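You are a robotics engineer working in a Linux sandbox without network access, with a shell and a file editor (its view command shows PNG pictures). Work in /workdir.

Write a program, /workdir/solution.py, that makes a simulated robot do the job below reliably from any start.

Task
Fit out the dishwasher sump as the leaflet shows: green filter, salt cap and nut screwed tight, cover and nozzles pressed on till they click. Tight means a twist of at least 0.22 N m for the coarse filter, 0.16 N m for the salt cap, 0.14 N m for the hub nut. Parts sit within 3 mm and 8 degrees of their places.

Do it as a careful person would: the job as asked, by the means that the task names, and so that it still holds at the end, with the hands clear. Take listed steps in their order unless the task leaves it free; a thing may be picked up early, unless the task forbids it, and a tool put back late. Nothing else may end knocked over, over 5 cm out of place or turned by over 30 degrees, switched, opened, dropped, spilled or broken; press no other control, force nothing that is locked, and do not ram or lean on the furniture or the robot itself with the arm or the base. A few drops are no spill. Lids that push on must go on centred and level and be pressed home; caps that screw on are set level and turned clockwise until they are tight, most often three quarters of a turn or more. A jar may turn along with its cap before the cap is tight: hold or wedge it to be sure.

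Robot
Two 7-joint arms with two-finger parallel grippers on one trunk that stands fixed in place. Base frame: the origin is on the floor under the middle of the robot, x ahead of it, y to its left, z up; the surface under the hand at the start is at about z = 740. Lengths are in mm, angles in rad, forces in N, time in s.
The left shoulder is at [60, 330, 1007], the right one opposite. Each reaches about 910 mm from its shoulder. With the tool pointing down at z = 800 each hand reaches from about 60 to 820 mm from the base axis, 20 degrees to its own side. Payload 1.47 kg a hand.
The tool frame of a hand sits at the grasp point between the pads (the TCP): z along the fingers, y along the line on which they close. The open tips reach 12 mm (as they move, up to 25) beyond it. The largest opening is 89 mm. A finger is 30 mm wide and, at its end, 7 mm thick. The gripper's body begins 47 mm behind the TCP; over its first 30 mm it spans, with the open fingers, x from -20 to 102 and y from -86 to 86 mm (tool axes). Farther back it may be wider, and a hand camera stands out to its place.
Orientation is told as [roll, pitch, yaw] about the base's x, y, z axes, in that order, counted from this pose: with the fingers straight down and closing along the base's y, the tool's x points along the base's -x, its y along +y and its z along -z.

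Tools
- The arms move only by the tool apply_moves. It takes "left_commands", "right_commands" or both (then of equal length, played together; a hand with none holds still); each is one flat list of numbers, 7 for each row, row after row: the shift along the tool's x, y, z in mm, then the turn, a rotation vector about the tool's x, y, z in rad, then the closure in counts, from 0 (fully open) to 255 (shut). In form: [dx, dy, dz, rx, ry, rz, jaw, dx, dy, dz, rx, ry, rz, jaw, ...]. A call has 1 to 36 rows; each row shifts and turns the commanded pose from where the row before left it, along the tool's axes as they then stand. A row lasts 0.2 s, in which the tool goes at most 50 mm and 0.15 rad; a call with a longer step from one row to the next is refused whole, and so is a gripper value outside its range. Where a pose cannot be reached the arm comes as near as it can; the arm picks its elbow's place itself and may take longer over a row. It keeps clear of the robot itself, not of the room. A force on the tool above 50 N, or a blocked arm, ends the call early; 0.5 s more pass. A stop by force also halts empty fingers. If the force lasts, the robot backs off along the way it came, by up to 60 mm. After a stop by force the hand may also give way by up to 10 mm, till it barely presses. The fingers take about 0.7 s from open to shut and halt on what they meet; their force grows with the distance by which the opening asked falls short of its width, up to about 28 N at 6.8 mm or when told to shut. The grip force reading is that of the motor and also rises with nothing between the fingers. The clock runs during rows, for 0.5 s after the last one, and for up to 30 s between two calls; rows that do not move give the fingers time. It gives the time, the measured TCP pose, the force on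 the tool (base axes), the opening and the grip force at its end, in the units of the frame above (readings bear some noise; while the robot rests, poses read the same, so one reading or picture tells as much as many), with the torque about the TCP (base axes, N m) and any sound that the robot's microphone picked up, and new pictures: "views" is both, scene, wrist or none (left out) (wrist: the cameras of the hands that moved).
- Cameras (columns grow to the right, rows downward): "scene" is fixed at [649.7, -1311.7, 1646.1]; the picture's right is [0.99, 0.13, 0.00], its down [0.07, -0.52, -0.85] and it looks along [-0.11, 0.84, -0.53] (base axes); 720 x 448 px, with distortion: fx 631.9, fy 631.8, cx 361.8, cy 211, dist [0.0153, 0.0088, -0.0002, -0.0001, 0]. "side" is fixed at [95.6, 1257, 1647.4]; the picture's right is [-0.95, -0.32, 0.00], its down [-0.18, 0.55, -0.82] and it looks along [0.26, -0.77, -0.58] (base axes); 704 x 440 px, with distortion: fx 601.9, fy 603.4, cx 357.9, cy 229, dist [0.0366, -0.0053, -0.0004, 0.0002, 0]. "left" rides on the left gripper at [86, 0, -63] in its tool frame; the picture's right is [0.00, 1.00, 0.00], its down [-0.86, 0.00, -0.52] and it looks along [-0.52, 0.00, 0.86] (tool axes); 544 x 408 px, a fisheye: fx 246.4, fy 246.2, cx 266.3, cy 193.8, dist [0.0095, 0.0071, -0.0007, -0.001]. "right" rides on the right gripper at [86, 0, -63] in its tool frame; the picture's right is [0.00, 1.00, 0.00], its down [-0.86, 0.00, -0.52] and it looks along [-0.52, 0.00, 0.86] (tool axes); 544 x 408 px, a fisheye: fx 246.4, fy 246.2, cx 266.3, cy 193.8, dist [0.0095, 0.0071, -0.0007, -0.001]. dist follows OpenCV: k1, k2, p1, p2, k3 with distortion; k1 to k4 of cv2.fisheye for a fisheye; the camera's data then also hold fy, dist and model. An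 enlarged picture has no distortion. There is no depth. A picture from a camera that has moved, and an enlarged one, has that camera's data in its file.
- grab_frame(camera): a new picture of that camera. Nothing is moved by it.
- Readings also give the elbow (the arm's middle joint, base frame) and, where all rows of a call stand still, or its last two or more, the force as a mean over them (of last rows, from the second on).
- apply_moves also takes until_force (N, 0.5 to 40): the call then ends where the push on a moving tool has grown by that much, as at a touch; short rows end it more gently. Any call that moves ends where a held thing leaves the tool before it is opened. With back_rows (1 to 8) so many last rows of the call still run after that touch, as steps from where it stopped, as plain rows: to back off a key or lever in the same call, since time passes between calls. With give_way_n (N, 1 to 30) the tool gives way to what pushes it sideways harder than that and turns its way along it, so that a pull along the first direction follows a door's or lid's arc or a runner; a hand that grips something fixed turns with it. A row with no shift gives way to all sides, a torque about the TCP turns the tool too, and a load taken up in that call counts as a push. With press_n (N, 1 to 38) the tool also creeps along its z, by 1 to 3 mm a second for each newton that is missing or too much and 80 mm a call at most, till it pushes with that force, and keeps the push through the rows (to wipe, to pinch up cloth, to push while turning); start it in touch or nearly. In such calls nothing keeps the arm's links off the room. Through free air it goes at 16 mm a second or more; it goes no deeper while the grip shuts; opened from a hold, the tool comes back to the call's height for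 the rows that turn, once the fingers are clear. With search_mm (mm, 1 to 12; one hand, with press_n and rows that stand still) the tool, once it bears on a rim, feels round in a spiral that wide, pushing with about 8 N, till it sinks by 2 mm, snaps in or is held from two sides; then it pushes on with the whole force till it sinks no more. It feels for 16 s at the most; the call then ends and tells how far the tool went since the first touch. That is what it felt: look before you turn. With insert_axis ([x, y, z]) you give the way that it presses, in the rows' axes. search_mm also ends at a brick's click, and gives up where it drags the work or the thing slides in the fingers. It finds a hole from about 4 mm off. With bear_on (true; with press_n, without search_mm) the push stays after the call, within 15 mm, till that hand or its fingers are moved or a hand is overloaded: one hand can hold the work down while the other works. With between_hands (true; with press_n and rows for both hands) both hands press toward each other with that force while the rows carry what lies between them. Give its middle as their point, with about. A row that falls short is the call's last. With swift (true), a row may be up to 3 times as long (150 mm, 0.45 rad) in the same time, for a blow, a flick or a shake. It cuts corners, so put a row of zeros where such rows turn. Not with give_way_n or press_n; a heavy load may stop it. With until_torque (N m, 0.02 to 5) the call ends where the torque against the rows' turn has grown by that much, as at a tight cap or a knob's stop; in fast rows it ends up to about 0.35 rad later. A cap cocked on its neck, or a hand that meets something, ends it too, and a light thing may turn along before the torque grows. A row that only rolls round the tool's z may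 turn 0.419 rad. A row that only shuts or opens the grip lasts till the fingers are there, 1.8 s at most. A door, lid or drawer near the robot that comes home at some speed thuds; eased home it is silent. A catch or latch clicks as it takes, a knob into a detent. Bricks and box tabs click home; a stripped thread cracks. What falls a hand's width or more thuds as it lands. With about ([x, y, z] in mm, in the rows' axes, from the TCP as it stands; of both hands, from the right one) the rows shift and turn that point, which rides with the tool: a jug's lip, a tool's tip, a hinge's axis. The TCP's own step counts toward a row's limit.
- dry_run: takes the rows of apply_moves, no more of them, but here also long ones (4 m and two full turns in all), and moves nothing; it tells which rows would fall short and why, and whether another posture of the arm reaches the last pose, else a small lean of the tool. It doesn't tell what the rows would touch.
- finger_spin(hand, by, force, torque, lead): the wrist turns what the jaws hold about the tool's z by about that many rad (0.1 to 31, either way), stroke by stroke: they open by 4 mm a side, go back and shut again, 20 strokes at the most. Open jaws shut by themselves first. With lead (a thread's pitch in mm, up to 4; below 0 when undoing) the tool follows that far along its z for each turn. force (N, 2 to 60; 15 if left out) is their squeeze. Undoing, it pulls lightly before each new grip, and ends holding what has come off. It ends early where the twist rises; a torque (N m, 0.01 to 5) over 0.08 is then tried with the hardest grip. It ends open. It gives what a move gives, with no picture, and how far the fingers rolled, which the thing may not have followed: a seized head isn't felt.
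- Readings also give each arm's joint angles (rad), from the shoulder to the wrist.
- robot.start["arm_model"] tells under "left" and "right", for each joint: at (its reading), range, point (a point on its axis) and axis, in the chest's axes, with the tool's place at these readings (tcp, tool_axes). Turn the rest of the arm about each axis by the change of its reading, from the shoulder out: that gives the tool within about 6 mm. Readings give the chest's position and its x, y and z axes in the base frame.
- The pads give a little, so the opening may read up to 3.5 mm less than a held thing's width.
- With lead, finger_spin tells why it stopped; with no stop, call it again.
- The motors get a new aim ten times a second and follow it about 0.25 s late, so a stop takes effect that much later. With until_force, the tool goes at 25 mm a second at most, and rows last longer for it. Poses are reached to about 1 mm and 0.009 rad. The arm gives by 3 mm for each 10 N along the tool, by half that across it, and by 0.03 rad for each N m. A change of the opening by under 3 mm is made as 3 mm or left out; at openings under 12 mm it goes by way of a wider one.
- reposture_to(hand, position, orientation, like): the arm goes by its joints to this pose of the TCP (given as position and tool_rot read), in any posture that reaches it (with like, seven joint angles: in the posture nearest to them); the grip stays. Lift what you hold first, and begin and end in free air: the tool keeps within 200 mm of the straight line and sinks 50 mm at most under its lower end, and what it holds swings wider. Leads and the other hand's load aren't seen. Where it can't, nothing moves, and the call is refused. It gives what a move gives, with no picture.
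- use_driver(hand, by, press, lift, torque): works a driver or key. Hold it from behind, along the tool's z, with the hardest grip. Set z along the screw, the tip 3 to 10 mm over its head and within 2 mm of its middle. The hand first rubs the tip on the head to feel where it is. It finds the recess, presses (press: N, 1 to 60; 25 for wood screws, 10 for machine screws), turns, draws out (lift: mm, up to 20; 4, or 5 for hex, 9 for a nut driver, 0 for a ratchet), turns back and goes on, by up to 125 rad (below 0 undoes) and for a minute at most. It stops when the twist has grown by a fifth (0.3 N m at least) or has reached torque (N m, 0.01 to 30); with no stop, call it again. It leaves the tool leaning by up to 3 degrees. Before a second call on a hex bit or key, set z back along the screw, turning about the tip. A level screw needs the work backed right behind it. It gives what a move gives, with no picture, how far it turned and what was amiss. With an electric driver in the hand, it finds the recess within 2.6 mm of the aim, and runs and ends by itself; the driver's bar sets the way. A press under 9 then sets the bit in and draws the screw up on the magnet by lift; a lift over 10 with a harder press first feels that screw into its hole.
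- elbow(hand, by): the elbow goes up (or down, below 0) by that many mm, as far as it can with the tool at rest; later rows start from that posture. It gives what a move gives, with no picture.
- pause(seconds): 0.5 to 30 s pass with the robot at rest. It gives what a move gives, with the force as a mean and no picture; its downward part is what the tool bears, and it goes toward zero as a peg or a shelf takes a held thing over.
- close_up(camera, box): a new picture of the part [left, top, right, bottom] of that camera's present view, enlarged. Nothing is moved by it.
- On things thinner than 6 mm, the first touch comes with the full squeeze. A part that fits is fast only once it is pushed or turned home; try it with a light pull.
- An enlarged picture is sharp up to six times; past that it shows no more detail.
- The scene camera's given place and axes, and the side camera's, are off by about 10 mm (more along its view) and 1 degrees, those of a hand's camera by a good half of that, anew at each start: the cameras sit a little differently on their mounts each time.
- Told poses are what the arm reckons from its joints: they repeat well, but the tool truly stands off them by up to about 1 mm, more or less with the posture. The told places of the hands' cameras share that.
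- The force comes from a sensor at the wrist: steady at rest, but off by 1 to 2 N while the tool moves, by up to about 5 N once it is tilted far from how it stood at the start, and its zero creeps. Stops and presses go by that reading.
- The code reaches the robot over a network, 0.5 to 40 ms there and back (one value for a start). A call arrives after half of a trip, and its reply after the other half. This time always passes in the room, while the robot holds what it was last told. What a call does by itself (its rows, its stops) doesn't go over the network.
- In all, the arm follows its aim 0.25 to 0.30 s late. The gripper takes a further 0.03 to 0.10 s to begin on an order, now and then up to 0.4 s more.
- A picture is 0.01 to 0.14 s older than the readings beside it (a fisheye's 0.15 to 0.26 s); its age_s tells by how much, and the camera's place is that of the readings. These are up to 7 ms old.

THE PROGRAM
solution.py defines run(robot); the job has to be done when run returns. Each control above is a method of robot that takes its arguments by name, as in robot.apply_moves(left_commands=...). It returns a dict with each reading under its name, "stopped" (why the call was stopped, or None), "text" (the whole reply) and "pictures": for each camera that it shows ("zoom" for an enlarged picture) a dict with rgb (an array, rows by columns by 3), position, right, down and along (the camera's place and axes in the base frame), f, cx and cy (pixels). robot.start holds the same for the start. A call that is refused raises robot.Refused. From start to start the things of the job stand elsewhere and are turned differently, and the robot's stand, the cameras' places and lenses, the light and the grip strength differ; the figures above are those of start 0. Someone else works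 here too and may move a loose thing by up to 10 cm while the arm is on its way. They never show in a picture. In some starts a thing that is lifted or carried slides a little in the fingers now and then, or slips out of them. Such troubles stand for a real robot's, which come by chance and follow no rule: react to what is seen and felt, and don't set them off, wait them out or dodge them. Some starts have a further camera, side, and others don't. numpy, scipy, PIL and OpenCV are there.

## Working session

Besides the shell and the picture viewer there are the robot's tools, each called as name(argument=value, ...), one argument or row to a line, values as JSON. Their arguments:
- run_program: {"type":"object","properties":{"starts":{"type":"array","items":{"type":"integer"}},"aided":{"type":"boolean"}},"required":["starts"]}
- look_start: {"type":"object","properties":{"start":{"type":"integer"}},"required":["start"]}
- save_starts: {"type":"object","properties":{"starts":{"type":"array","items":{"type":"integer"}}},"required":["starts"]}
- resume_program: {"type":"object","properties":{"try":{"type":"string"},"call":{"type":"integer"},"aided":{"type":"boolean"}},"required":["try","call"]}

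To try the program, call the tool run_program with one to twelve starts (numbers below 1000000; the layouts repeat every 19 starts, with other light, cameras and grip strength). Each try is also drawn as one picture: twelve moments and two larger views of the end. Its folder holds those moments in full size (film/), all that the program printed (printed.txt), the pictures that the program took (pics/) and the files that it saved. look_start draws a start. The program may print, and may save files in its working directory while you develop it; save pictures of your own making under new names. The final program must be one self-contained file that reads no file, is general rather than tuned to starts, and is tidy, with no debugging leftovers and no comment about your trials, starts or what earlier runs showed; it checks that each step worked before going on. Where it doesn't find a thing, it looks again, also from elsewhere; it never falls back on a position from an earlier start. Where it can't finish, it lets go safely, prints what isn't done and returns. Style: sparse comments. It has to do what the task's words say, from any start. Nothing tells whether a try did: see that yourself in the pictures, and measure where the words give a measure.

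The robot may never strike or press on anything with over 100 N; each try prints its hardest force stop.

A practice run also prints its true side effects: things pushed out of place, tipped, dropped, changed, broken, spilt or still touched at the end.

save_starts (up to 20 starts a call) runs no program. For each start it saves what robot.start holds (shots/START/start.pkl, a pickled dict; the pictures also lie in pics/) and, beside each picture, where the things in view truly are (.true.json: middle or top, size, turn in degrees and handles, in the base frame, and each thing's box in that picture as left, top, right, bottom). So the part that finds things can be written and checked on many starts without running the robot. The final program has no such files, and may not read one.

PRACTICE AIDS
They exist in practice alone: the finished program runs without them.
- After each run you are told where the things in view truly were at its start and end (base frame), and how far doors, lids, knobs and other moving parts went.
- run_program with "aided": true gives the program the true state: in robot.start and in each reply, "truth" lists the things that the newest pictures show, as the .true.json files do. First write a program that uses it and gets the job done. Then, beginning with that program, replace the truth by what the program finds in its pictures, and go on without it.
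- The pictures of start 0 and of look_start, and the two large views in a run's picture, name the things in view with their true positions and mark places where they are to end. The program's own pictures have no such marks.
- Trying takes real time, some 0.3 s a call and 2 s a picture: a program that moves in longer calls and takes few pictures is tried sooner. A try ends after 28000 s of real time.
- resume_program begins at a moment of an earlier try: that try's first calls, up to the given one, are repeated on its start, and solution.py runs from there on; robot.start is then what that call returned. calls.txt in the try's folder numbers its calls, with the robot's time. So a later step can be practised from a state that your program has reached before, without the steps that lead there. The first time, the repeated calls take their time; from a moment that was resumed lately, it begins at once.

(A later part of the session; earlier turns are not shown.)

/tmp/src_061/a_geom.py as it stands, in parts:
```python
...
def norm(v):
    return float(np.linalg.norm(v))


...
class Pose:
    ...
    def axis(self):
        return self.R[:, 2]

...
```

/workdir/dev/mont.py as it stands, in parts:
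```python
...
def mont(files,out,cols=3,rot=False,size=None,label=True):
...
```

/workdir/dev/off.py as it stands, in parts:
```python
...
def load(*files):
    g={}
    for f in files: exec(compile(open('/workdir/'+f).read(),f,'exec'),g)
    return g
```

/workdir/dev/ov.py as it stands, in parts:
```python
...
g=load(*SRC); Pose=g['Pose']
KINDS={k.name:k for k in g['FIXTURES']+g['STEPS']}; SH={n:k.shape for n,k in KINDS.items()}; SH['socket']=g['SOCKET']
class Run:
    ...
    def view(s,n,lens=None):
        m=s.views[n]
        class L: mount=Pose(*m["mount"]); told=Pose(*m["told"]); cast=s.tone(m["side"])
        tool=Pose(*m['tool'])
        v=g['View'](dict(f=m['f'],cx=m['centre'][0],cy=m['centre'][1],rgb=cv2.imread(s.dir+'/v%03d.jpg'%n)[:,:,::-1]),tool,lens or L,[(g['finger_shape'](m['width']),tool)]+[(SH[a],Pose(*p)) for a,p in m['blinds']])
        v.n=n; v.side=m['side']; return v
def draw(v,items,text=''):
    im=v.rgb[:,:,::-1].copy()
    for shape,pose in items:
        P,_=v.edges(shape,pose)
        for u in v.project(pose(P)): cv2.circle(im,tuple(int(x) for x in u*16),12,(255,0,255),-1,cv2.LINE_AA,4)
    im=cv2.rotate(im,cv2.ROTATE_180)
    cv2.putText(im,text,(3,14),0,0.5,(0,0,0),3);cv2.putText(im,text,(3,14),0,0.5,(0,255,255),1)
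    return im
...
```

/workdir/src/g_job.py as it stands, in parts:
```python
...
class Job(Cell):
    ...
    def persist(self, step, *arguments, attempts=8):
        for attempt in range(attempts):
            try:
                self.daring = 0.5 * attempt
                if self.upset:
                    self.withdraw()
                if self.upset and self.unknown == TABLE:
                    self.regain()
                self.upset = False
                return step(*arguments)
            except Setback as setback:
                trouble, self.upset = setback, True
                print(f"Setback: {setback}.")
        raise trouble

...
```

View /tmp/o.png

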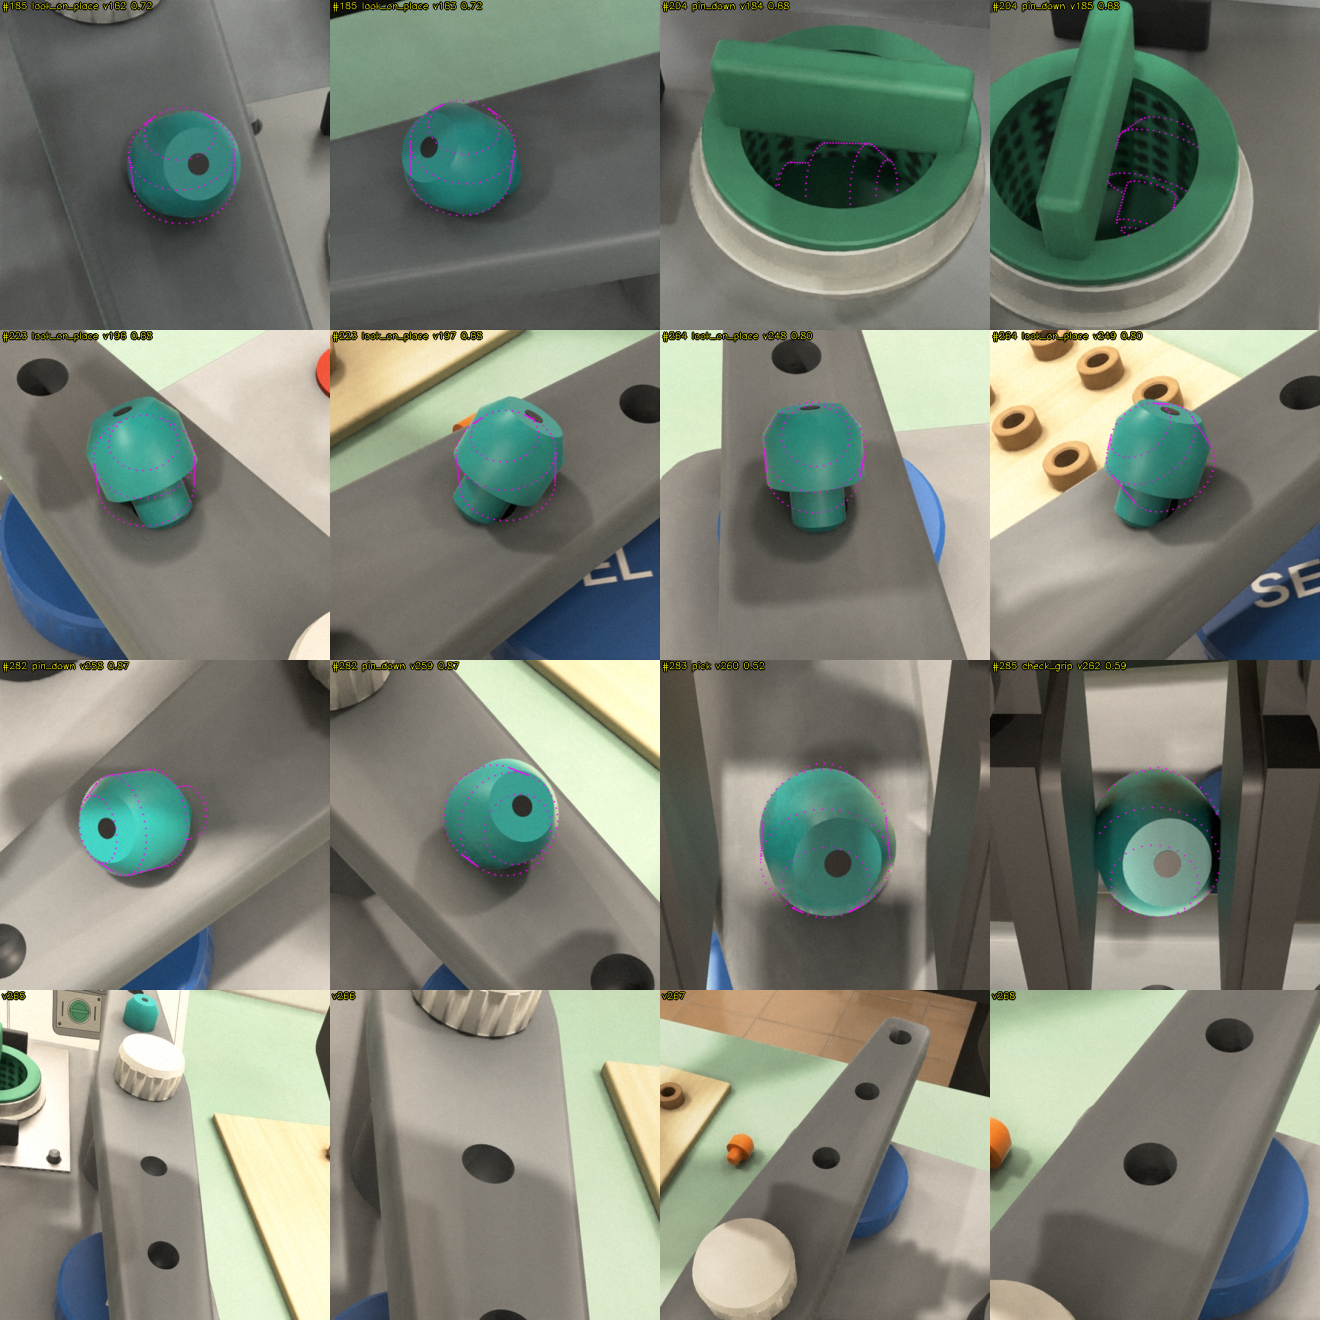

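```bash
cd /workdir; for f in runs/0[456]*/log.txt; do awk -v n=$(basename $(dirname $f)) '/DROPPED/{d=NR} /slipped (from|in) the fingers/{ if (NR-d>8 && $0 !~ /repeat/ && NR-l>3) {print n, prev1, "|", $0; } l=NR} /^ *[0-9]+ +[0-9.]+ +\. /{prev1=$4" "$5" "$6" "$7" "$8" "$9" "$10}' $f; done | cut -c1-170; echo; for f in runs/0[456]*/printed.txt; do grep -h "Setback" $f; done | sed 's/Setback: //' | sort | uniq -c | sort -rn | head -40;  cat /tmp/bash_jobs.1000/3ae1a024e0c0/stdout
```

```text
043_start39 l repos 0 [540.6 294.4 849.7] F |  191  275.1   ! SETBACK in insert the impeller slipped from the fingers
044_start50 l apply 4 [651.5 92.3 972.8] F |  942 1324.2   ! SETBACK in withdraw the hub nut slipped from the fingers
046_start52 l apply 4 [682.9 502.3 810.7] F |  394  584.4   ! SETBACK in pick the sieve plate slipped from the fingers
047_start60 l repos 0 [382.3 421. 811.7] F |  204  347.0   ! SETBACK in put_down the check valve slipped from the fingers
047_start74 l apply 2 [456.3 178. 930.1] F |  535  748.7   ! SETBACK in insert the fine filter slipped from the fingers
047_start74 l apply 2 [546.8 245.1 902.7] F |  627  861.3   ! SETBACK in insert the coarse filter slipped from the fingers
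048_start81 r repos 0 [ 363.8 -284. 939.3] | 1244 1651.5   ! SETBACK in plug the orange nozzle slipped from the fingers
048_start93 l apply 4 [721.2 250.3 921.3] F |  454  638.6   ! SETBACK in insert the sieve plate slipped from the fingers
050_start110 l apply 5 [563.6 370.8 810.8] F |  382  535.6   ! SETBACK in pick the salt cap slipped in the fingers
050_start110 r repos 0 [586.3 -4.5 907. ] |  678  898.2   ! SETBACK in insert the bearing ring slipped from the fingers
057_start143 r repos 0 [ 531.2 -238.1 924.4] | 1104 1433.1   ! SETBACK in plug the teal nozzle slipped from the fingers
058_start152 l repos 0 [447.1 511.7 838.4] F |  853 1208.5   ! SETBACK in put_down the fine filter slipped in the fingers
059_start159 r repos 0 [ 655.3 -409.5 851. |  182  310.6   ! SETBACK in put_down the orange nozzle slipped from the fingers
059_start164 l apply 4 [472.7 363.5 838.7] F |  653  900.5   ! SETBACK in pick the coarse filter slipped in the fingers
059_start169 l apply 4 [586.6 393.8 935.4] F |  380  516.1   ! SETBACK in insert the salt cap slipped from the fingers
060_start166 l apply 4 [682.5 503.4 810. ] |  415  579.2   ! SETBACK in pick the sieve plate slipped from the fingers
064_start183 l apply 1 [502.4 65. 861.8] F |  540  726.7   ! SETBACK in insert the fine filter slipped in the fingers
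069_start193 r repos 0 [541.6 42.6 946.8] F |  682  904.2   ! SETBACK in insert the bearing ring slipped from the fingers

     25 the fine filter was not found.
     23 the spray arm was not found.
     22 no way was found to take the teal nozzle.
     17 the coarse filter is no longer where it was.
     16 the teal nozzle slipped from the fingers.
     14 the sieve plate slipped from the fingers.
     14 the fingers met something beside the coarse filter.
     13 the fine filter slipped from the fingers.
     11 the left hand fell short of its goal.
     11 the hub nut is no longer where it was.
     11 the check valve slipped from the fingers.
     11 no way was found to take the hub nut.
     10 the teal nozzle can't be fitted with this grip.
     10 the robot refused a move (it found no way there; nothing moved).
     10 the pump cover slipped from the fingers.
     10 the fingers met something beside the teal nozzle.
     10 the coarse filter slipped from the fingers.
      9 the salt cap slipped from the fingers.
      9 the bearing ring slipped from the fingers.
      8 the spray arm slipped from the fingers.
      8 the place of the teal nozzle is out of reach.
      8 the orange nozzle was not found.
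      8 the fine filter did not go onto its place.
      8 the coarse filter was not found.
      8 no free way was found for the right hand.
      7 the salt cap did not go onto its place.
      7 the orange nozzle slipped from the fingers.
      7 the impeller slipped from the fingers.
      7 the hub nut slipped from the fingers.
      7 no way was found to take the pump cover.
      7 no way was found to take the bearing ring.
      5 the teal nozzle was not found.
      5 no free way was found for the left hand.
      4 the teal nozzle does not sit on its place.
      4 the teal nozzle did not find its socket.
      4 the hub nut was not found.
      4 the fingers did not close on the fine filter.
      4 the fingers did not close on the coarse filter.
      3 the teal nozzle is not home.
      3 the teal nozzle is no longer where it was.
2
```

```bash
cd /workdir; cat > /tmp/t.py <<'EOF'
import pickle
rows=pickle.load(open('/tmp/marg.pkl','rb'))
for n in ('teal nozzle','orange nozzle'):
    print(n,[(round(float(a),2),b[:3]+'_'+b[9:],c) for a,b,c in sorted(rows[n]) if .5<a<.98])
EOF
./py /tmp/t.py; grep -v "       \. [rl] " runs/069_start200/log.txt | grep -B14 -A22 "SETBACK in inspect the orange" | cut -c1-160;  cat /tmp/bash_jobs.1000/3ae1a024e0c0/stdout
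```

```text
teal nozzle [(0.56, '069_196', 264), (0.61, '066_184', 187), (0.62, '069_196', 243), (0.62, '069_196', 226), (0.63, '069_196', 237), (0.65, '069_196', 255), (0.65, '069_194', 355), (0.67, '069_194', 370), (0.68, '069_196', 204), (0.69, '066_184', 192), (0.69, '069_196', 218), (0.76, '067_184', 31), (0.84, '066_188', 201), (0.85, '069_199', 181), (0.86, '069_196', 29), (0.87, '069_194', 282), (0.91, '060_165', 36), (0.93, '060_162', 277), (0.93, '069_194', 239), (0.94, '069_194', 30), (0.94, '069_195', 27), (0.95, '066_188', 200), (0.95, '069_196', 32), (0.95, '066_186', 31), (0.96, '060_162', 298), (0.97, '069_194', 317)]
orange nozzle [(0.51, '060_163', 291), (0.52, '060_163', 432), (0.68, '060_162', 349), (0.91, '069_196', 143)]
1204 1619.8     fit#217 plug socket v [194, 195] score 0.93 [345.9   43.71 852.38] tilt 1.1>-116 yaw 45.0 moved [-1.81  0.69  1.82] [-0.01  0.   -0.  ]
1216 1629.3     sink 2.5 N: at -5.4 felt [0.5 0.2 3.3] 
1228 1638.6     sink 8 N: at +2.7 felt [1.5 0.2 9.8] 
1235 1644.1     sink 18 N: at -0.3 felt [-1.3  0.7 19.5] 
1241 1649.3 > inspect orange nozzle 
1246 1655.1     fit#218 sight_arm spray arm v [196] score 0.50 [480.79  35.08 844.05] tilt 2.4>-151 yaw -5.8 moved [-0.85  1.22 -0.75] [ 1.19 -2.09 -1.43]
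1247 1655.1     fit#219 inspect orange nozzle v [197] score 0.26 [351.01  49.55 847.53] tilt 14.2>-173 yaw 40.7 moved [2.42 0.75 0.83] [  1.16 -11.9   -3.56]
1247 1655.1     fit#220 inspect orange nozzle v [197] score 0.29 [350.64  47.69 847.96] tilt 14.9>151 yaw 37.7 moved [ 2.25  0.59 -1.78] [ -7.45 -11.25  -6.57]
1247 1655.1     fit#221 inspect orange nozzle v [197] score 0.32 [349.81  45.73 853.34] tilt 10.1>150 yaw 38.8 moved [ 2.23 -1.76  0.81] [-5.77 -6.78 -5.04]
1250 1659.1     fit#222 sight_arm spray arm v [198] score 0.55 [481.09  33.56 844.87] tilt 0.5>-3 yaw -4.5 moved [-0.18 -0.14  0.08] [0.03 0.51 1.37]
1250 1659.1     fit#223 sight_arm spray arm v [198] score 0.31 [480.46  34.48 844.68] tilt 0.3>-46 yaw -3.7 moved [-0.86  0.76 -0.11] [ 0.18  0.18 -1.32]
1251 1659.1     fit#224 inspect orange nozzle v [197, 199] score 0.76 [346.6   43.96 857.29] tilt 6.4>-12 yaw 44.8 moved [ 1.14 -0.39  4.15] [ 1.31  5.79 -0.09]
1251 1659.1     fit#225 inspect orange nozzle v [197, 199] score 0.76 [346.59  43.95 857.3 ] tilt 6.5>-12 yaw 42.4 moved [ 1.14 -0.39  1.16] [ 1.16  5.89 -2.48]
1251 1659.1     fit#226 inspect orange nozzle v [197, 199] score 0.76 [346.61  43.95 857.31] tilt 6.4>-12 yaw 48.5 moved [ 1.14 -0.39 -1.84] [1.5  5.73 3.67]
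1251 1659.1   ! SETBACK in inspect the orange nozzle does not sit on its place
1251 1659.1 > withdraw 
1252 1660.7 > regain 
1258 1668.3     fit#227 regain sump v [200, 201] score 0.35 [477.13 -14.28 739.89] tilt 0.0>57 yaw -5.3 moved [ 0.16 -0.13  0.1 ] [-0.03  0.02 -0.12]
1258 1668.3     fit#228 sight_arm spray arm v [200, 201] score 0.47 [482.    33.58 844.41] tilt 0.5>-94 yaw -4.3 moved [ 0.42 -0.01 -0.48] [ 0.49 -0.03  0.31]
1258 1668.3 > settings  orange nozzle
1258 1668.3 < settings  cpu 0.5
1258 1668.3 > study left orange nozzle
1267 1684.2     fit#229 pin_down orange nozzle v [202, 203] score 0.99 [346.62  43.9  857.08] tilt 6.3>-13 yaw 44.1 moved [ 1.14 -0.46  3.94] [ 1.35  5.68 -0.82
1267 1684.2 < study True cpu 0.9
1267 1684.2 > settings  orange nozzle
1267 1684.2 < settings  cpu 0.6
1267 1684.2 > pick orange nozzle <left cost 1.1 [332.06  38.85 886.01] tilt 80.3>-166 yaw 177.5 w 18+12 q [ 1.45  0.22 -0.    2.52 -1.39  1.46  2.69]>
1275 1696.5     fit#230 pick orange nozzle v [204] score 0.82 [346.39  43.89 856.92] tilt 6.3>-15 yaw 43.3 moved [-0.25 -0.05 -0.15] [ 0.1  -0.08 -0.71]
1279 1700.2     fit#231 check_grip orange nozzle v [205] score 0.70 [348.5   43.6  891.55] tilt 6.2>-16 yaw 43.1 moved [-0.05  0.06  0.12] [ 0.11 -0.08 -0.04]
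1279 1700.2 > plug left
1284 1705.6     fit#232 check_grip orange nozzle v [206] score 0.82 [288.88  14.95 881.58] tilt 0.4>153 yaw 54.9 moved [-0.14 -0.06  0.17] [-0.08  0.01  0.  ]
1285 1705.6     fit#233 sight_arm spray arm v [207] score 0.39 [481.71  32.41 844.25] tilt 0.3>79 yaw -7.8 moved [ 0.14 -1.07 -0.64] [-0.28  0.05  0.36]
1285 1705.6     fit#234 sight_arm spray arm v [207] score 0.62 [483.7   33.76 843.85] tilt 0.7>-165 yaw -4.6 moved [ 2.02  0.21 -1.04] [ 0.19 -0.69 -0.34]
1288 1708.2     fit#235 plug socket v [207, 208] score 0.96 [347.24  43.83 851.2 ] tilt 0.7>-165 yaw 54.7 moved [-1.83 -0.81  1.94] [ 0.   -0.01  0.  ]
1299 1717.0     sink 2.5 N: at -4.4 felt [-0.2  0.   2.9] 
1312 1727.1     sink 8 N: at +1.7 felt [0.6 0.3 9.7] 
1313 1727.8     sink 18 N: at -1.4 felt [ 1.  -0.1  7.5] CLICK
2
```

```bash
cd /workdir; sed -n 75,223p src/a_geom.py
```

```text
        return (np.asarray(points, float) - self.p) @ self.R

    def inv(self):
        return Pose(-self.R.T @ self.p, self.R.T)

    def turned(self, R, about):
        return Pose(about + R @ (self.p - about), R @ self.R)

    def spun(self, a):
        return Pose(self.p, self.R @ turn(a * Z))

    @property
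    def axis(self):
        return self.R[:, 2]

    @property
    def yaw(self):
        return bearing(self.R[:, 0])


def segment(a, b, step):
    a, b = np.asarray(a, float), np.asarray(b, float)
    n = max(1, int(norm(b - a) / step + 0.37))
    return a + np.outer((np.arange(n) + 0.5) / n, b - a), np.tile(unit(b - a), (n, 1))


def circle(at, r, step):
    a = np.linspace(0, TAU, max(12, int(TAU * r / step)), endpoint=False)
    ring = np.c_[np.cos(a), np.sin(a), 0 * a]
    return np.asarray(at, float) + r * ring, np.cross(Z, ring)


class Turned:
    """A solid of revolution, from its (radius, height) outline."""

    def __init__(self, outline, at=(0, 0, 0)):
        self.outline, self.at = np.array(outline, float), np.array(at, float)
        r, low, high = self.outline[:, 0].max(), self.outline[:, 1].min(), self.outline[:, 1].max()
        self.bounds = self.at + [[-r, -r, low], [r, r, high]]

    def first_hit(self, starts, rays):
        (r, z), (dr, dz) = self.outline.T, (np.roll(self.outline, -1, 0) - self.outline).T
        ox, oy, oz = (starts - self.at).T[..., None]
        ux, uy, uz = rays.T[..., None]
        m, n = dz * r + dr * (oz - z), dr * uz
        a = dz ** 2 * (ux ** 2 + uy ** 2) - n ** 2 + 1e-12
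        b = dz ** 2 * (ox * ux + oy * uy) - m * n
        root = np.sqrt(np.maximum(b * b - a * (dz ** 2 * (ox ** 2 + oy ** 2) - m ** 2), 0))
        t = np.stack([(-b - root) / a, (-b + root) / a])
        across, up = np.hypot(ox + t * ux, oy + t * uy) - r, oz + t * uz - z
        share = (across * dr + up * dz) / (dr ** 2 + dz ** 2)
        real = (t > 0) & (share >= 0) & (share <= 1) & (np.abs(across * dz - up * dr) < 0.01)
        return np.where(real, t, np.inf).min((0, 2))

    def creases(self, step):
        return [circle(self.at + z * Z, r, step) for r, z in self.outline if r > 0]

    def limbs(self, eye, step):
        e = eye - self.at
        found = []
        for (r1, z1), (r2, z2) in zip(self.outline, self.outline[1:]):
            if z2 - z1 < 1.5 or min(r1, r2) == 0:
                continue
            c = (r1 + (r2 - r1) / (z2 - z1) * (e[2] - z1)) / (np.hypot(e[0], e[1]) + 1e-9)
            for side in (-1, 1) if abs(c) < 0.97 else ():
                u = heading(bearing(e) + side * np.arccos(c))
                found.append(segment(self.at + r1 * u + z1 * Z, self.at + r2 * u + z2 * Z, step / 2))
        return found


class Slab:
    """A convex, anticlockwise polygon extruded along z; `posts` if its upright edges are sharp."""

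    def __init__(self, outline, bottom, top, posts=True):
        self.outline, self.bottom, self.top, self.posts = np.array(outline, float), bottom, top, posts
        self.bounds = np.array([[*self.outline.min(0), bottom], [*self.outline.max(0), top]])
        corners = np.c_[self.outline, np.zeros(len(self.outline))]
        sides = unit(np.cross(np.roll(corners, -1, 0) - corners, Z))
        self.normals = np.r_[sides, [Z, -Z]]
        self.offsets = np.r_[(sides * corners).sum(1), top, -bottom]

    def first_hit(self, starts, rays):
        slope = rays @ self.normals.T + 1e-12
        t = (self.offsets - starts @ self.normals.T) / slope
        enter, leave = np.where(slope < 0, t, 0).max(1), np.where(slope > 0, t, np.inf).min(1)
        return np.where(leave > enter, enter, np.inf)

    def creases(self, step):
        found = []
        for a, b in zip(self.outline, np.roll(self.outline, -1, 0)):
            found += [segment([*a, z], [*b, z], step) for z in (self.bottom, self.top)]
            if self.posts and self.top - self.bottom > 3:
                found.append(segment([*a, self.bottom], [*a, self.top], step))
        return found

    def limbs(self, eye, step):
        return []


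def block(centre, size, bottom, top, yaw=0.0):
    corners = np.array([[-1, -1], [1, -1], [1, 1], [-1, 1]]) * np.array(size) / 2 + centre
    return Slab(corners @ turn(yaw * Z)[:2, :2].T, bottom, top)


class Shape:
    """A union of solids, with the edges that a camera sees of it.

    `rims` are (x, y, z, r) of holes, and `bulk` are rough solids that only take up room.
    """

    def __init__(self, solids, rims=(), step=2.0, bulk=()):
        self.solids, self.rims, self.bulk, self.step = solids, rims, list(bulk), step
        lines = [line for solid in solids for line in solid.creases(step)]
        lines += [circle(rim[:3], rim[3], step / 2) for rim in rims]
        self.points, self.tangents = (np.concatenate(part) for part in zip(*lines))
        self.centre = (self.points.min(0) + self.points.max(0)) / 2
        self.radius = float(np.linalg.norm(self.points - self.centre, axis=1).max())
        extent = np.concatenate([self.points] + [solid.bounds for solid in solids + self.bulk])
        self.corners = np.array(list(itertools.product(*zip(extent.min(0), extent.max(0)))))

    def first_hit(self, starts, rays):
        nearest = np.full(len(rays), np.inf)
        starts = np.broadcast_to(starts, rays.shape)
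        for solid in self.solids + self.bulk:
            off = solid.bounds.mean(0) - starts
            miss = (off ** 2).sum(1) - np.maximum((off * rays).sum(1), 0) ** 2
            near = miss < ((solid.bounds[1] - solid.bounds[0]) ** 2).sum() / 4
            if near.any():
                nearest[near] = np.minimum(nearest[near], solid.first_hit(starts[near], rays[near]))
        return nearest

    def hides(self, points, eye):
        reach = np.linalg.norm(points - eye, axis=1)
        return self.first_hit(eye, (points - eye) / reach[:, None]) < reach - 0.4

    def relief(self, pose, xs, ys):
        """The height of its top over a grid; -inf beside it."""
        sky = pose.p[2] + 1000
        starts = np.stack(np.meshgrid(xs, ys, [sky], indexing="ij"), -1).reshape(-1, 3)
        depths = [self.first_hit(pose.local(some), np.tile(-pose.R[2], (len(some), 1)))
                  for some in np.array_split(starts, len(starts) // 8000 + 1)]
        return sky - np.concatenate(depths).reshape(len(xs), -1)

    def edges(self, eye):
        lines = [(self.points, self.tangents)]
        lines += [line for solid in self.solids for line in solid.limbs(eye, self.step)]
        points, tangents = (np.concatenate(part) for part in zip(*lines))
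        seen = ~self.hides(points, eye) & (np.abs((unit(points - eye) * tangents).sum(1)) < 0.95)
        return points[seen], tangents[seen]
```

```bash
cd /workdir; cat /tmp/bash_jobs.1000/3ae1a024e0c0/stdout /tmp/bash_jobs.1000/3ae1a024e0c0/stderr; cat > /tmp/t.py <<'EOF'
from ov import *
np.set_printoptions(precision=2,suppress=True,linewidth=200)
Shape,Turned=g['Shape'],g['Turned']; Z=g['Z']
def sh(top,dot,rim=1.7,sh=18,h=22):
    return Shape([Turned([(0, 0), (3.8, 0), (5, 1.2), (5, 9), (9, 9), (9, sh), (top, h), (0, h)])], [(0,0,h,rim)] if dot else [], step=1.2)
cases=[]
for name in ('069_start195','069_start197','069_start198','069_start200','066_start186','066_start190'):
    r=Run(name)
    for f in r.fits:
        if f['by']=='settle' and 'nozzle' in f['name']: cases.append((r,f))
print(len(cases))
V=[[r.view(n) for n in f['views']] for r,f in cases]
for label,s in [('old',sh(6,0)),('top5.5',sh(5.5,0)),('top5',sh(5,0)),('5.5 dot1.7',sh(5.5,1)),('5.5 dot1.5',sh(5.5,1,1.5)),('5.5 dot1.9',sh(5.5,1,1.9)),('5.5 sh17',sh(5.5,1,1.7,17)),('5.5 sh19',sh(5.5,1,1.7,19)),('6 dot',sh(6,1)),('h22.4',sh(5.5,1,1.7,18,22.4))]:
    A=[g['fit'](s,Pose(*f['pose']),v,g['FINE'],g['doubt'](3,0.2)) for (r,f),v in zip(cases,V)]
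    print(label,np.mean([a for _,a in A]).round(3),'shift',np.mean([np.linalg.norm(p(s.centre)-Pose(*f['pose'])(s.centre)) for (p,_),(r,f) in zip(A,cases)]).round(2),'tilt err',np.std([np.degrees(g['angle'](p.axis,Z))-90 for p,_ in A if abs(p.axis[2])<.15]).round(2))
EOF
./py /tmp/t.py
```

```text
2
65 runs

real	17m22.745s
user	34m9.385s
sys	0m7.958s
61
old 0.732 shift 0.02 tilt err 0.26
top5.5 0.706 shift 0.12 tilt err 0.37
top5 0.66 shift 0.19 tilt err 0.7
5.5 dot1.7 0.713 shift 0.12 tilt err 0.39
5.5 dot1.5 0.708 shift 0.12 tilt err 0.39
5.5 dot1.9 0.714 shift 0.12 tilt err 0.37
5.5 sh17 0.671 shift 0.21 tilt err 0.47
5.5 sh19 0.691 shift 0.08 tilt err 0.67
6 dot 0.737 shift 0.02 tilt err 0.28
h22.4 0.713 shift 0.1 tilt err 0.51
```

```bash
cd /workdir; cat > /tmp/t.py <<'EOF'
from ov import *
np.set_printoptions(precision=1,suppress=True,linewidth=200)
Shape,Turned=g['Shape'],g['Turned']; Z=g['Z']; K=KINDS['teal nozzle']
def sh(dot): return Shape([Turned([(0, 0), (3.8, 0), (5, 1.2), (5, 9), (9, 9), (9, 18), (6, 22), (0, 22)])], [(0,0,22,1.8)] if dot else [], step=1.2)
ims=[]
for name,i in (('069_start194',223),('069_start194',264),('069_start194',278),('069_start196',185),('069_start196',204),('069_start199',181)):
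    r=Run(name); f=r.fits[i]; V=[r.view(n) for n in f['views']]
    for dot,tilts in ((0,(90,64,0,180)),(1,(90,64,0,180)),(1,(90,64,0,180,30))):
        K.shape=sh(dot); K.tilts=np.radians(tilts); start=Pose(*f['start'])
        p,s=g['pin_down'](K,start,V,861. if start.p[2]>830 else 800.)
        print(name,i,dot,len(tilts),'%.2f'%s,p.p,'tilt %.0f>%.0f'%(np.degrees(g['angle'](p.axis,Z)),np.degrees(g['bearing'](p.axis))))
    ims+=[draw(v,[(K.shape,p)],'%.2f'%s) for v in V]
mont(ims,'/tmp/o.png',label=False,cols=4,size=300)
EOF
./py /tmp/t.py
```

```text
069_start194 223 0 4 1.05 [ 592.8 -145.9  860.3] tilt 40>176
069_start194 223 1 4 1.06 [ 592.9 -145.9  860.4] tilt 40>176
069_start194 223 1 5 1.06 [ 592.9 -145.9  860.4] tilt 40>176
069_start194 264 0 4 1.18 [ 592.5 -146.   859.9] tilt 39>176
069_start194 264 1 4 1.20 [ 592.5 -146.   860. ] tilt 39>176
069_start194 264 1 5 1.20 [ 592.5 -146.   860. ] tilt 39>176
069_start194 278 0 4 0.84 [ 586.6 -142.5  856.7] tilt 13>-126
069_start194 278 1 4 0.83 [ 587.6 -144.   857.5] tilt 12>-166
069_start194 278 1 5 0.92 [ 591.  -143.8  859.6] tilt 32>-168
069_start196 185 0 4 1.08 [376.1 -57.8 860.1] tilt 37>-84
069_start196 185 1 4 0.80 [372.2 -55.3 864.2] tilt 59>-66
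069_start196 185 1 5 1.11 [376.1 -57.8 860.1] tilt 37>-84
069_start196 204 0 4 0.67 [457.5 -78.2 806.9] tilt 80>77
069_start196 204 1 4 0.66 [458.  -78.1 808.9] tilt 79>78
069_start196 204 1 5 0.66 [458.  -78.1 808.9] tilt 79>78
069_start199 181 0 4 0.86 [589.4  98.2 865. ] tilt 66>-106
069_start199 181 1 4 0.85 [589.3  98.  864.6] tilt 65>-106
069_start199 181 1 5 0.85 [589.3  98.  864.6] tilt 65>-106
```

View /tmp/o.png

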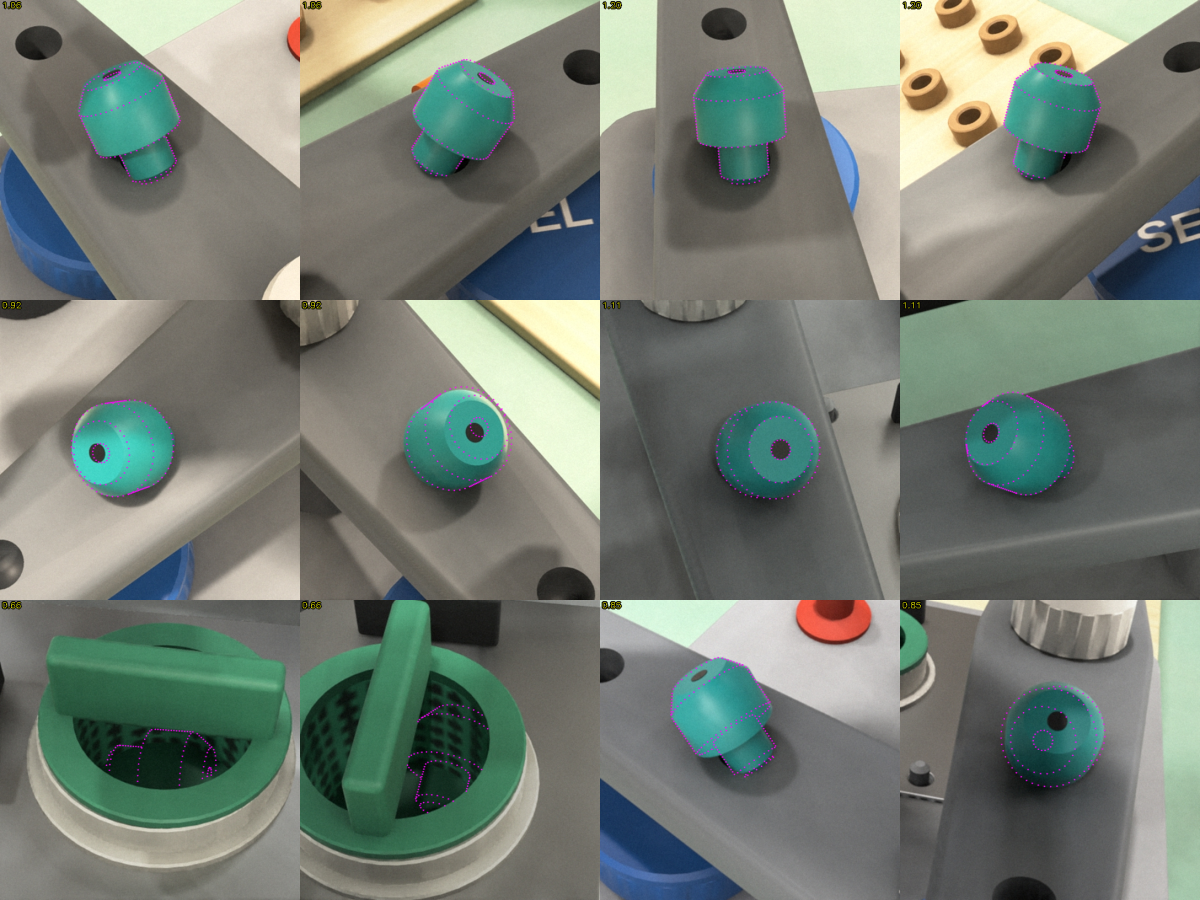

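```bash
cd /workdir; grep -h "PROBE" runs/066_*/log.txt | grep nozzle | awk '{print $4,$NF}' | sort | tr '\n' ' '; echo; cat > /tmp/t.py <<'EOF'
from ov import *
np.set_printoptions(precision=1,suppress=True,linewidth=200)
Z=g['Z']; K=KINDS['teal nozzle']
for name,i in (('069_start194',223),('069_start194',264),('069_start194',278),('069_start196',185),('069_start196',204),('069_start199',181)):
    r=Run(name); f=r.fits[i]; V=[r.view(n) for n in f['views']]
    for tilts,sure in (((90,64,0,180,38),.9),((90,64,0,180,38),1.0)):
        K.tilts=np.radians(tilts); start=Pose(*f['start']); g['SURE']=sure
        p,s=g['pin_down'](K,start,V,861. if start.p[2]>830 else 800.)
        print(name,i,sure,'%.2f'%s,p.p,'tilt %.0f>%.0f'%(np.degrees(g['angle'](p.axis,Z)),np.degrees(g['bearing'](p.axis))))
EOF
./py /tmp/t.py; grep -v "       \. [rl] " runs/069_start199/log.txt | awk '/DROPPED teal/{f=1} f' | grep -v "spot\|regain\|sight_arm\|settings" | cut -c1-150 | head -60
```

```text
absent 0.00 absent 0.00 absent 0.00 absent 0.00 absent 0.00 absent 0.00 absent 0.00 absent 0.00 absent 0.00 absent 0.00 absent 0.00 absent 0.00 absent 0.04 absent 0.04 absent 0.07 present 0.74 present 0.76 present 1.06 present 1.06 present 1.08 present 1.09 present 1.09 present 1.13 present 1.13 present 1.13 present 1.14 present 1.14 present 1.16 present 1.19 
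069_start194 223 0.9 1.05 [ 592.8 -145.9  860.3] tilt 40>176
069_start194 223 1.0 1.05 [ 592.8 -145.9  860.3] tilt 40>176
069_start194 264 0.9 1.19 [ 592.5 -146.   859.9] tilt 39>176
069_start194 264 1.0 1.19 [ 592.5 -146.   859.9] tilt 39>176
069_start194 278 0.9 1.08 [ 591.9 -144.5  859.3] tilt 34>-177
069_start194 278 1.0 1.08 [ 591.9 -144.5  859.3] tilt 34>-177
069_start196 185 0.9 1.07 [376.1 -57.8 860.1] tilt 37>-84
069_start196 185 1.0 1.07 [376.1 -57.8 860.1] tilt 37>-84
069_start196 204 0.9 0.67 [457.5 -78.2 806.9] tilt 80>77
069_start196 204 1.0 0.67 [457.5 -78.2 806.9] tilt 80>77
069_start199 181 0.9 1.13 [585.8  94.6 859.6] tilt 38>-90
069_start199 181 1.0 1.13 [585.8  94.6 859.6] tilt 38>-90
 849 1137.3   DROPPED teal nozzle [584.51  95.   867.1 ] tilt 0.1>-106 yaw 0.7
 851 1139.8   ! SETBACK in plug the teal nozzle slipped from the fingers
 851 1139.8 > withdraw 
 860 1154.2 > look_on_place teal nozzle
 866 1163.7     fit#164 look_on_place teal nozzle v [156, 157] score 0.74 [584.92  86.8  855.39] tilt 6.9>42 yaw -10.2 moved [-0.38 -3.71  4.68] [-5.0
 866 1163.7 > inspect teal nozzle 
 870 1166.5     fit#166 inspect teal nozzle v [159] score 0.25 [584.67  88.2  851.46] tilt 8.4>51 yaw -12.6 moved [ 0.89 -1.45  0.51] [-6.02  5.75 -2.
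 870 1166.5     fit#167 inspect teal nozzle v [159] score 0.21 [585.56  88.03 854.82] tilt 8.6>115 yaw -9.2 moved [ 0.06 -1.37  0.87] [-7.25 -3.07  0.
 870 1166.5     fit#168 inspect teal nozzle v [159] score 0.29 [586.72  89.79 854.43] tilt 7.7>-165 yaw -7.3 moved [ 0.49 -1.48 -2.5 ] [ 2.33 -6.88  2
 874 1171.0     fit#172 inspect teal nozzle v [159, 161] score 0.31 [585.33  92.94 850.24] tilt 6.1>-69 yaw -17.8 moved [ 0.   -0.69 -0.75] [ 5.47  3.
 874 1171.0     fit#173 inspect teal nozzle v [159, 161] score 0.31 [585.81  87.8  852.57] tilt 8.1>103 yaw -6.0 moved [-0.29 -3.21 -1.48] [-8.23 -0.3
 874 1171.0     fit#174 inspect teal nozzle v [159, 161] score 0.22 [586.17  89.03 857.26] tilt 8.9>102 yaw -12.3 moved [ 0.08 -1.83  0.19] [-8.87 -0.
 874 1171.0   ! SETBACK in inspect the teal nozzle does not sit on its place
 874 1171.0 > withdraw 
 881 1180.1 > study left teal nozzle
 887 1188.5     fit#177 pin_down teal nozzle v [164, 165] score 0.84 [588.51  98.65 865.35] tilt 67.6>-102 yaw -102.7 moved [ 0.7  -3.84  7.61] [ 62.4
 887 1188.5     fit#178 pin_down teal nozzle v [164, 165] score 0.85 [589.25  98.04 864.68] tilt 65.0>-106 yaw -102.7 moved [ 0.77 -4.08  7.39] [ 62.4
 887 1188.5     fit#179 pin_down teal nozzle v [164, 165] score 0.81 [591.45  98.55 870.97] tilt 91.4>-114 yaw 72.8 moved [ 1.2  -4.02  8.76] [ 91.23 
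 887 1188.5     fit#180 pin_down teal nozzle v [164, 165] score 0.84 [589.26  98.05 864.71] tilt 65.1>-106 yaw -107.2 moved [ 1.55  0.74 -0.15] [ -23.
 887 1188.5     fit#181 pin_down teal nozzle v [164, 165] score 0.85 [589.4   98.25 865.01] tilt 66.2>-106 yaw -138.8 moved [0.09 0.13 0.13] [ 5.13 13
 887 1188.5     fit#182 settle teal nozzle v [164, 165] score 0.47 [589.21  97.87 864.54] tilt 64.1>-106 yaw -136.6 moved [-0.13 -0.22 -0.09] [ 0.08 -
 887 1188.5 < study True cpu 3.8
 887 1188.5 > pick teal nozzle <left cost 1.6 [584.63  81.86 892.79] tilt 21.9>74 yaw 74.0 w 18+12 q [ 0.31  0.43  0.    1.72  0.45  1.02 -1.78]>
 894 1201.5     fit#183 pick teal nozzle v [166] score 0.51 [589.9   98.14 864.53] tilt 64.2>-107 yaw -138.0 moved [ 0.47  0.34 -0.02] [ 0.06 -0.03 -1
 899 1205.6     fit#184 check_grip teal nozzle v [167] score 0.44 [589.9   98.12 898.67] tilt 58.8>-105 yaw -133.8 moved [ 0.3  -0.22 -0.42] [-4.5   2
 899 1205.6 > plug left
 906 1216.0     fit#185 check_grip teal nozzle v [168] score 0.42 [520.81  86.16 878.95] tilt 4.0>0 yaw -9.8 moved [ 0.35  0.15 -2.79] [-0.3   4.13  0
 911 1221.1     fit#186 check_grip teal nozzle v [169] score 0.47 [542.84  47.27 880.45] tilt 4.5>-134 yaw 29.8 moved [ 1.51  1.27 -1.44] [ 3.27 -3.18
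 916 1225.9     fit#187 check_grip teal nozzle v [170] score 0.58 [526.01  69.67 879.63] tilt 1.2>5 yaw 4.9 moved [ 0.77  0.28 -1.71] [-0.09  1.11  0.
 920 1228.5     fit#191 plug socket v [171, 172] score 0.96 [585.64  91.83 852.13] tilt 1.1>-41 yaw 5.3 moved [-0.68 -0.27  1.03] [ 0.   -0.02 -0.  ]
 932 1237.5     sink 2.5 N: at -6.1 felt [-0.2 -0.1  2.6] 
 943 1245.4     sink 8 N: at +6.1 felt [-0.5  0.8  9.9] 
 950 1250.5     sink 18 N: at +4.7 felt [ 0.4  1.2 19.4] 
 957 1256.2 > inspect teal nozzle 
 965 1264.0     fit#194 inspect teal nozzle v [174] score 0.20 [587.45  91.22 850.82] tilt 3.2>4 yaw 5.5 moved [ 1.48 -0.17 -0.42] [-0.05  2.58 -0.17]
 965 1264.0     fit#195 inspect teal nozzle v [174] score 0.17 [589.2   90.42 857.94] tilt 10.6>142 yaw 2.9 moved [1.01 0.23 3.53] [-6.1  -9.21 -3.12]
 965 1264.0     fit#196 inspect teal nozzle v [174] score 0.17 [587.75  91.14 859.07] tilt 3.5>165 yaw 5.9 moved [ 0.52 -0.11  1.82] [-0.73 -4.01  0.2
 969 1268.0     fit#199 inspect teal nozzle v [174, 176] score 0.20 [581.53  90.89 851.22] tilt 7.4>16 yaw 7.6 moved [-1.9  -0.44  0.95] [-2.3   9.41 
 969 1268.0     fit#200 inspect teal nozzle v [174, 176] score 0.19 [582.73  88.69 852.12] tilt 5.7>56 yaw 3.6 moved [-1.46 -2.12 -1.12] [-5.15  5.33 
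 969 1268.0     fit#201 inspect teal nozzle v [174, 176] score 0.16 [585.15  91.47 855.66] tilt 3.8>-119 yaw 7.6 moved [-0.   -0.89 -0.54] [2.87 0.28 
 969 1268.0   ! SETBACK in inspect the teal nozzle does not sit on its place
 969 1268.0 > withdraw 
 976 1275.6 > study left teal nozzle
 982 1283.7     fit#204 pin_down teal nozzle v [179, 180] score 0.08 [574.14  85.39 869.36] tilt 95.4>42 yaw -141.7 moved [-2.52  0.99  7.14] [-39.56 
 982 1283.7     fit#205 pin_down teal nozzle v [179, 180] score 0.16 [585.29  96.24 862.96] tilt 26.5>-117 yaw -109.1 moved [-1.76  0.15 11.62] [  29.
 982 1283.7     fit#206 pin_down teal nozzle v [179, 180] score 0.18 [589.37  91.77 859.03] tilt 59.9>180 yaw 166.6 moved [-4.95  0.08  3.36] [-87.47 
 982 1283.7     fit#207 pin_down teal nozzle v [179, 180] score 1.14 [568.52  90.28 870.46] tilt 89.8>-83 yaw -171.8 moved [ 0.23 -0.44  0.98] [ -8.53
 988 1295.0     fit#208 pin_down teal nozzle v [181, 182] score 1.23 [568.55  90.42 870.58] tilt 89.9>-83 yaw 5.0 moved [0.14 0.15 0.1 ] [  1.77 -13.2
 988 1295.0     fit#209 settle teal nozzle v [181, 182] score 0.81 [568.55  90.42 870.59] tilt 90.0>-83 yaw 6.6 moved [-0.    0.    0.82] [-0.04 -0.01
 988 1295.0 < study True cpu 4.4
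 988 1295.0 > pick teal nozzle <right cost 2.1 [572.06  63.34 888.74] tilt 4.0>-83 yaw 97.4 w 18+12 q [0.64 0.65 0.   1.37 0.07 1.1  2.05]>
 997 1315.5     fit#210 pick teal nozzle v [183] score 0.78 [568.27  90.28 870.47] tilt 89.9>-83 yaw 6.4 moved [-0.28 -0.14 -0.12] [-0.01 -0.   -0.05]
1001 1318.9     fit#211 check_grip teal nozzle v [184] score 0.74 [568.56  90.49 905.39] tilt 90.0>-82 yaw 7.8 moved [ 0.22  0.04 -0.17] [0.15 0.02 0.
1001 1318.9 > plug right
1008 1326.6     fit#212 check_grip teal nozzle v [185] score 0.79 [523.24 205.97 882.48] tilt 0.3>-135 yaw -0.1 moved [-0.16 -0.03  0.28] [ 0.07 -0.06
1012 1329.1     fit#216 plug socket v [186, 187] score 0.90 [587.07 202.33 852.77] tilt 1.9>-11 yaw 0.3 moved [-0.55  0.04  0.92] [-0.01 -0.06 -0.  ]
1022 1336.7     sink 2.5 N: at -2.0 felt [-0.2 -0.4  3.5] 
1035 1346.1     sink 8 N: at +3.3 felt [-1.1 -2.3 10.2] 
1037 1347.5     sink 18 N: at -0.9 felt [ 0.  -0.3 10.6] CLICK
1044 1353.2 > inspect teal nozzle 2.7
```

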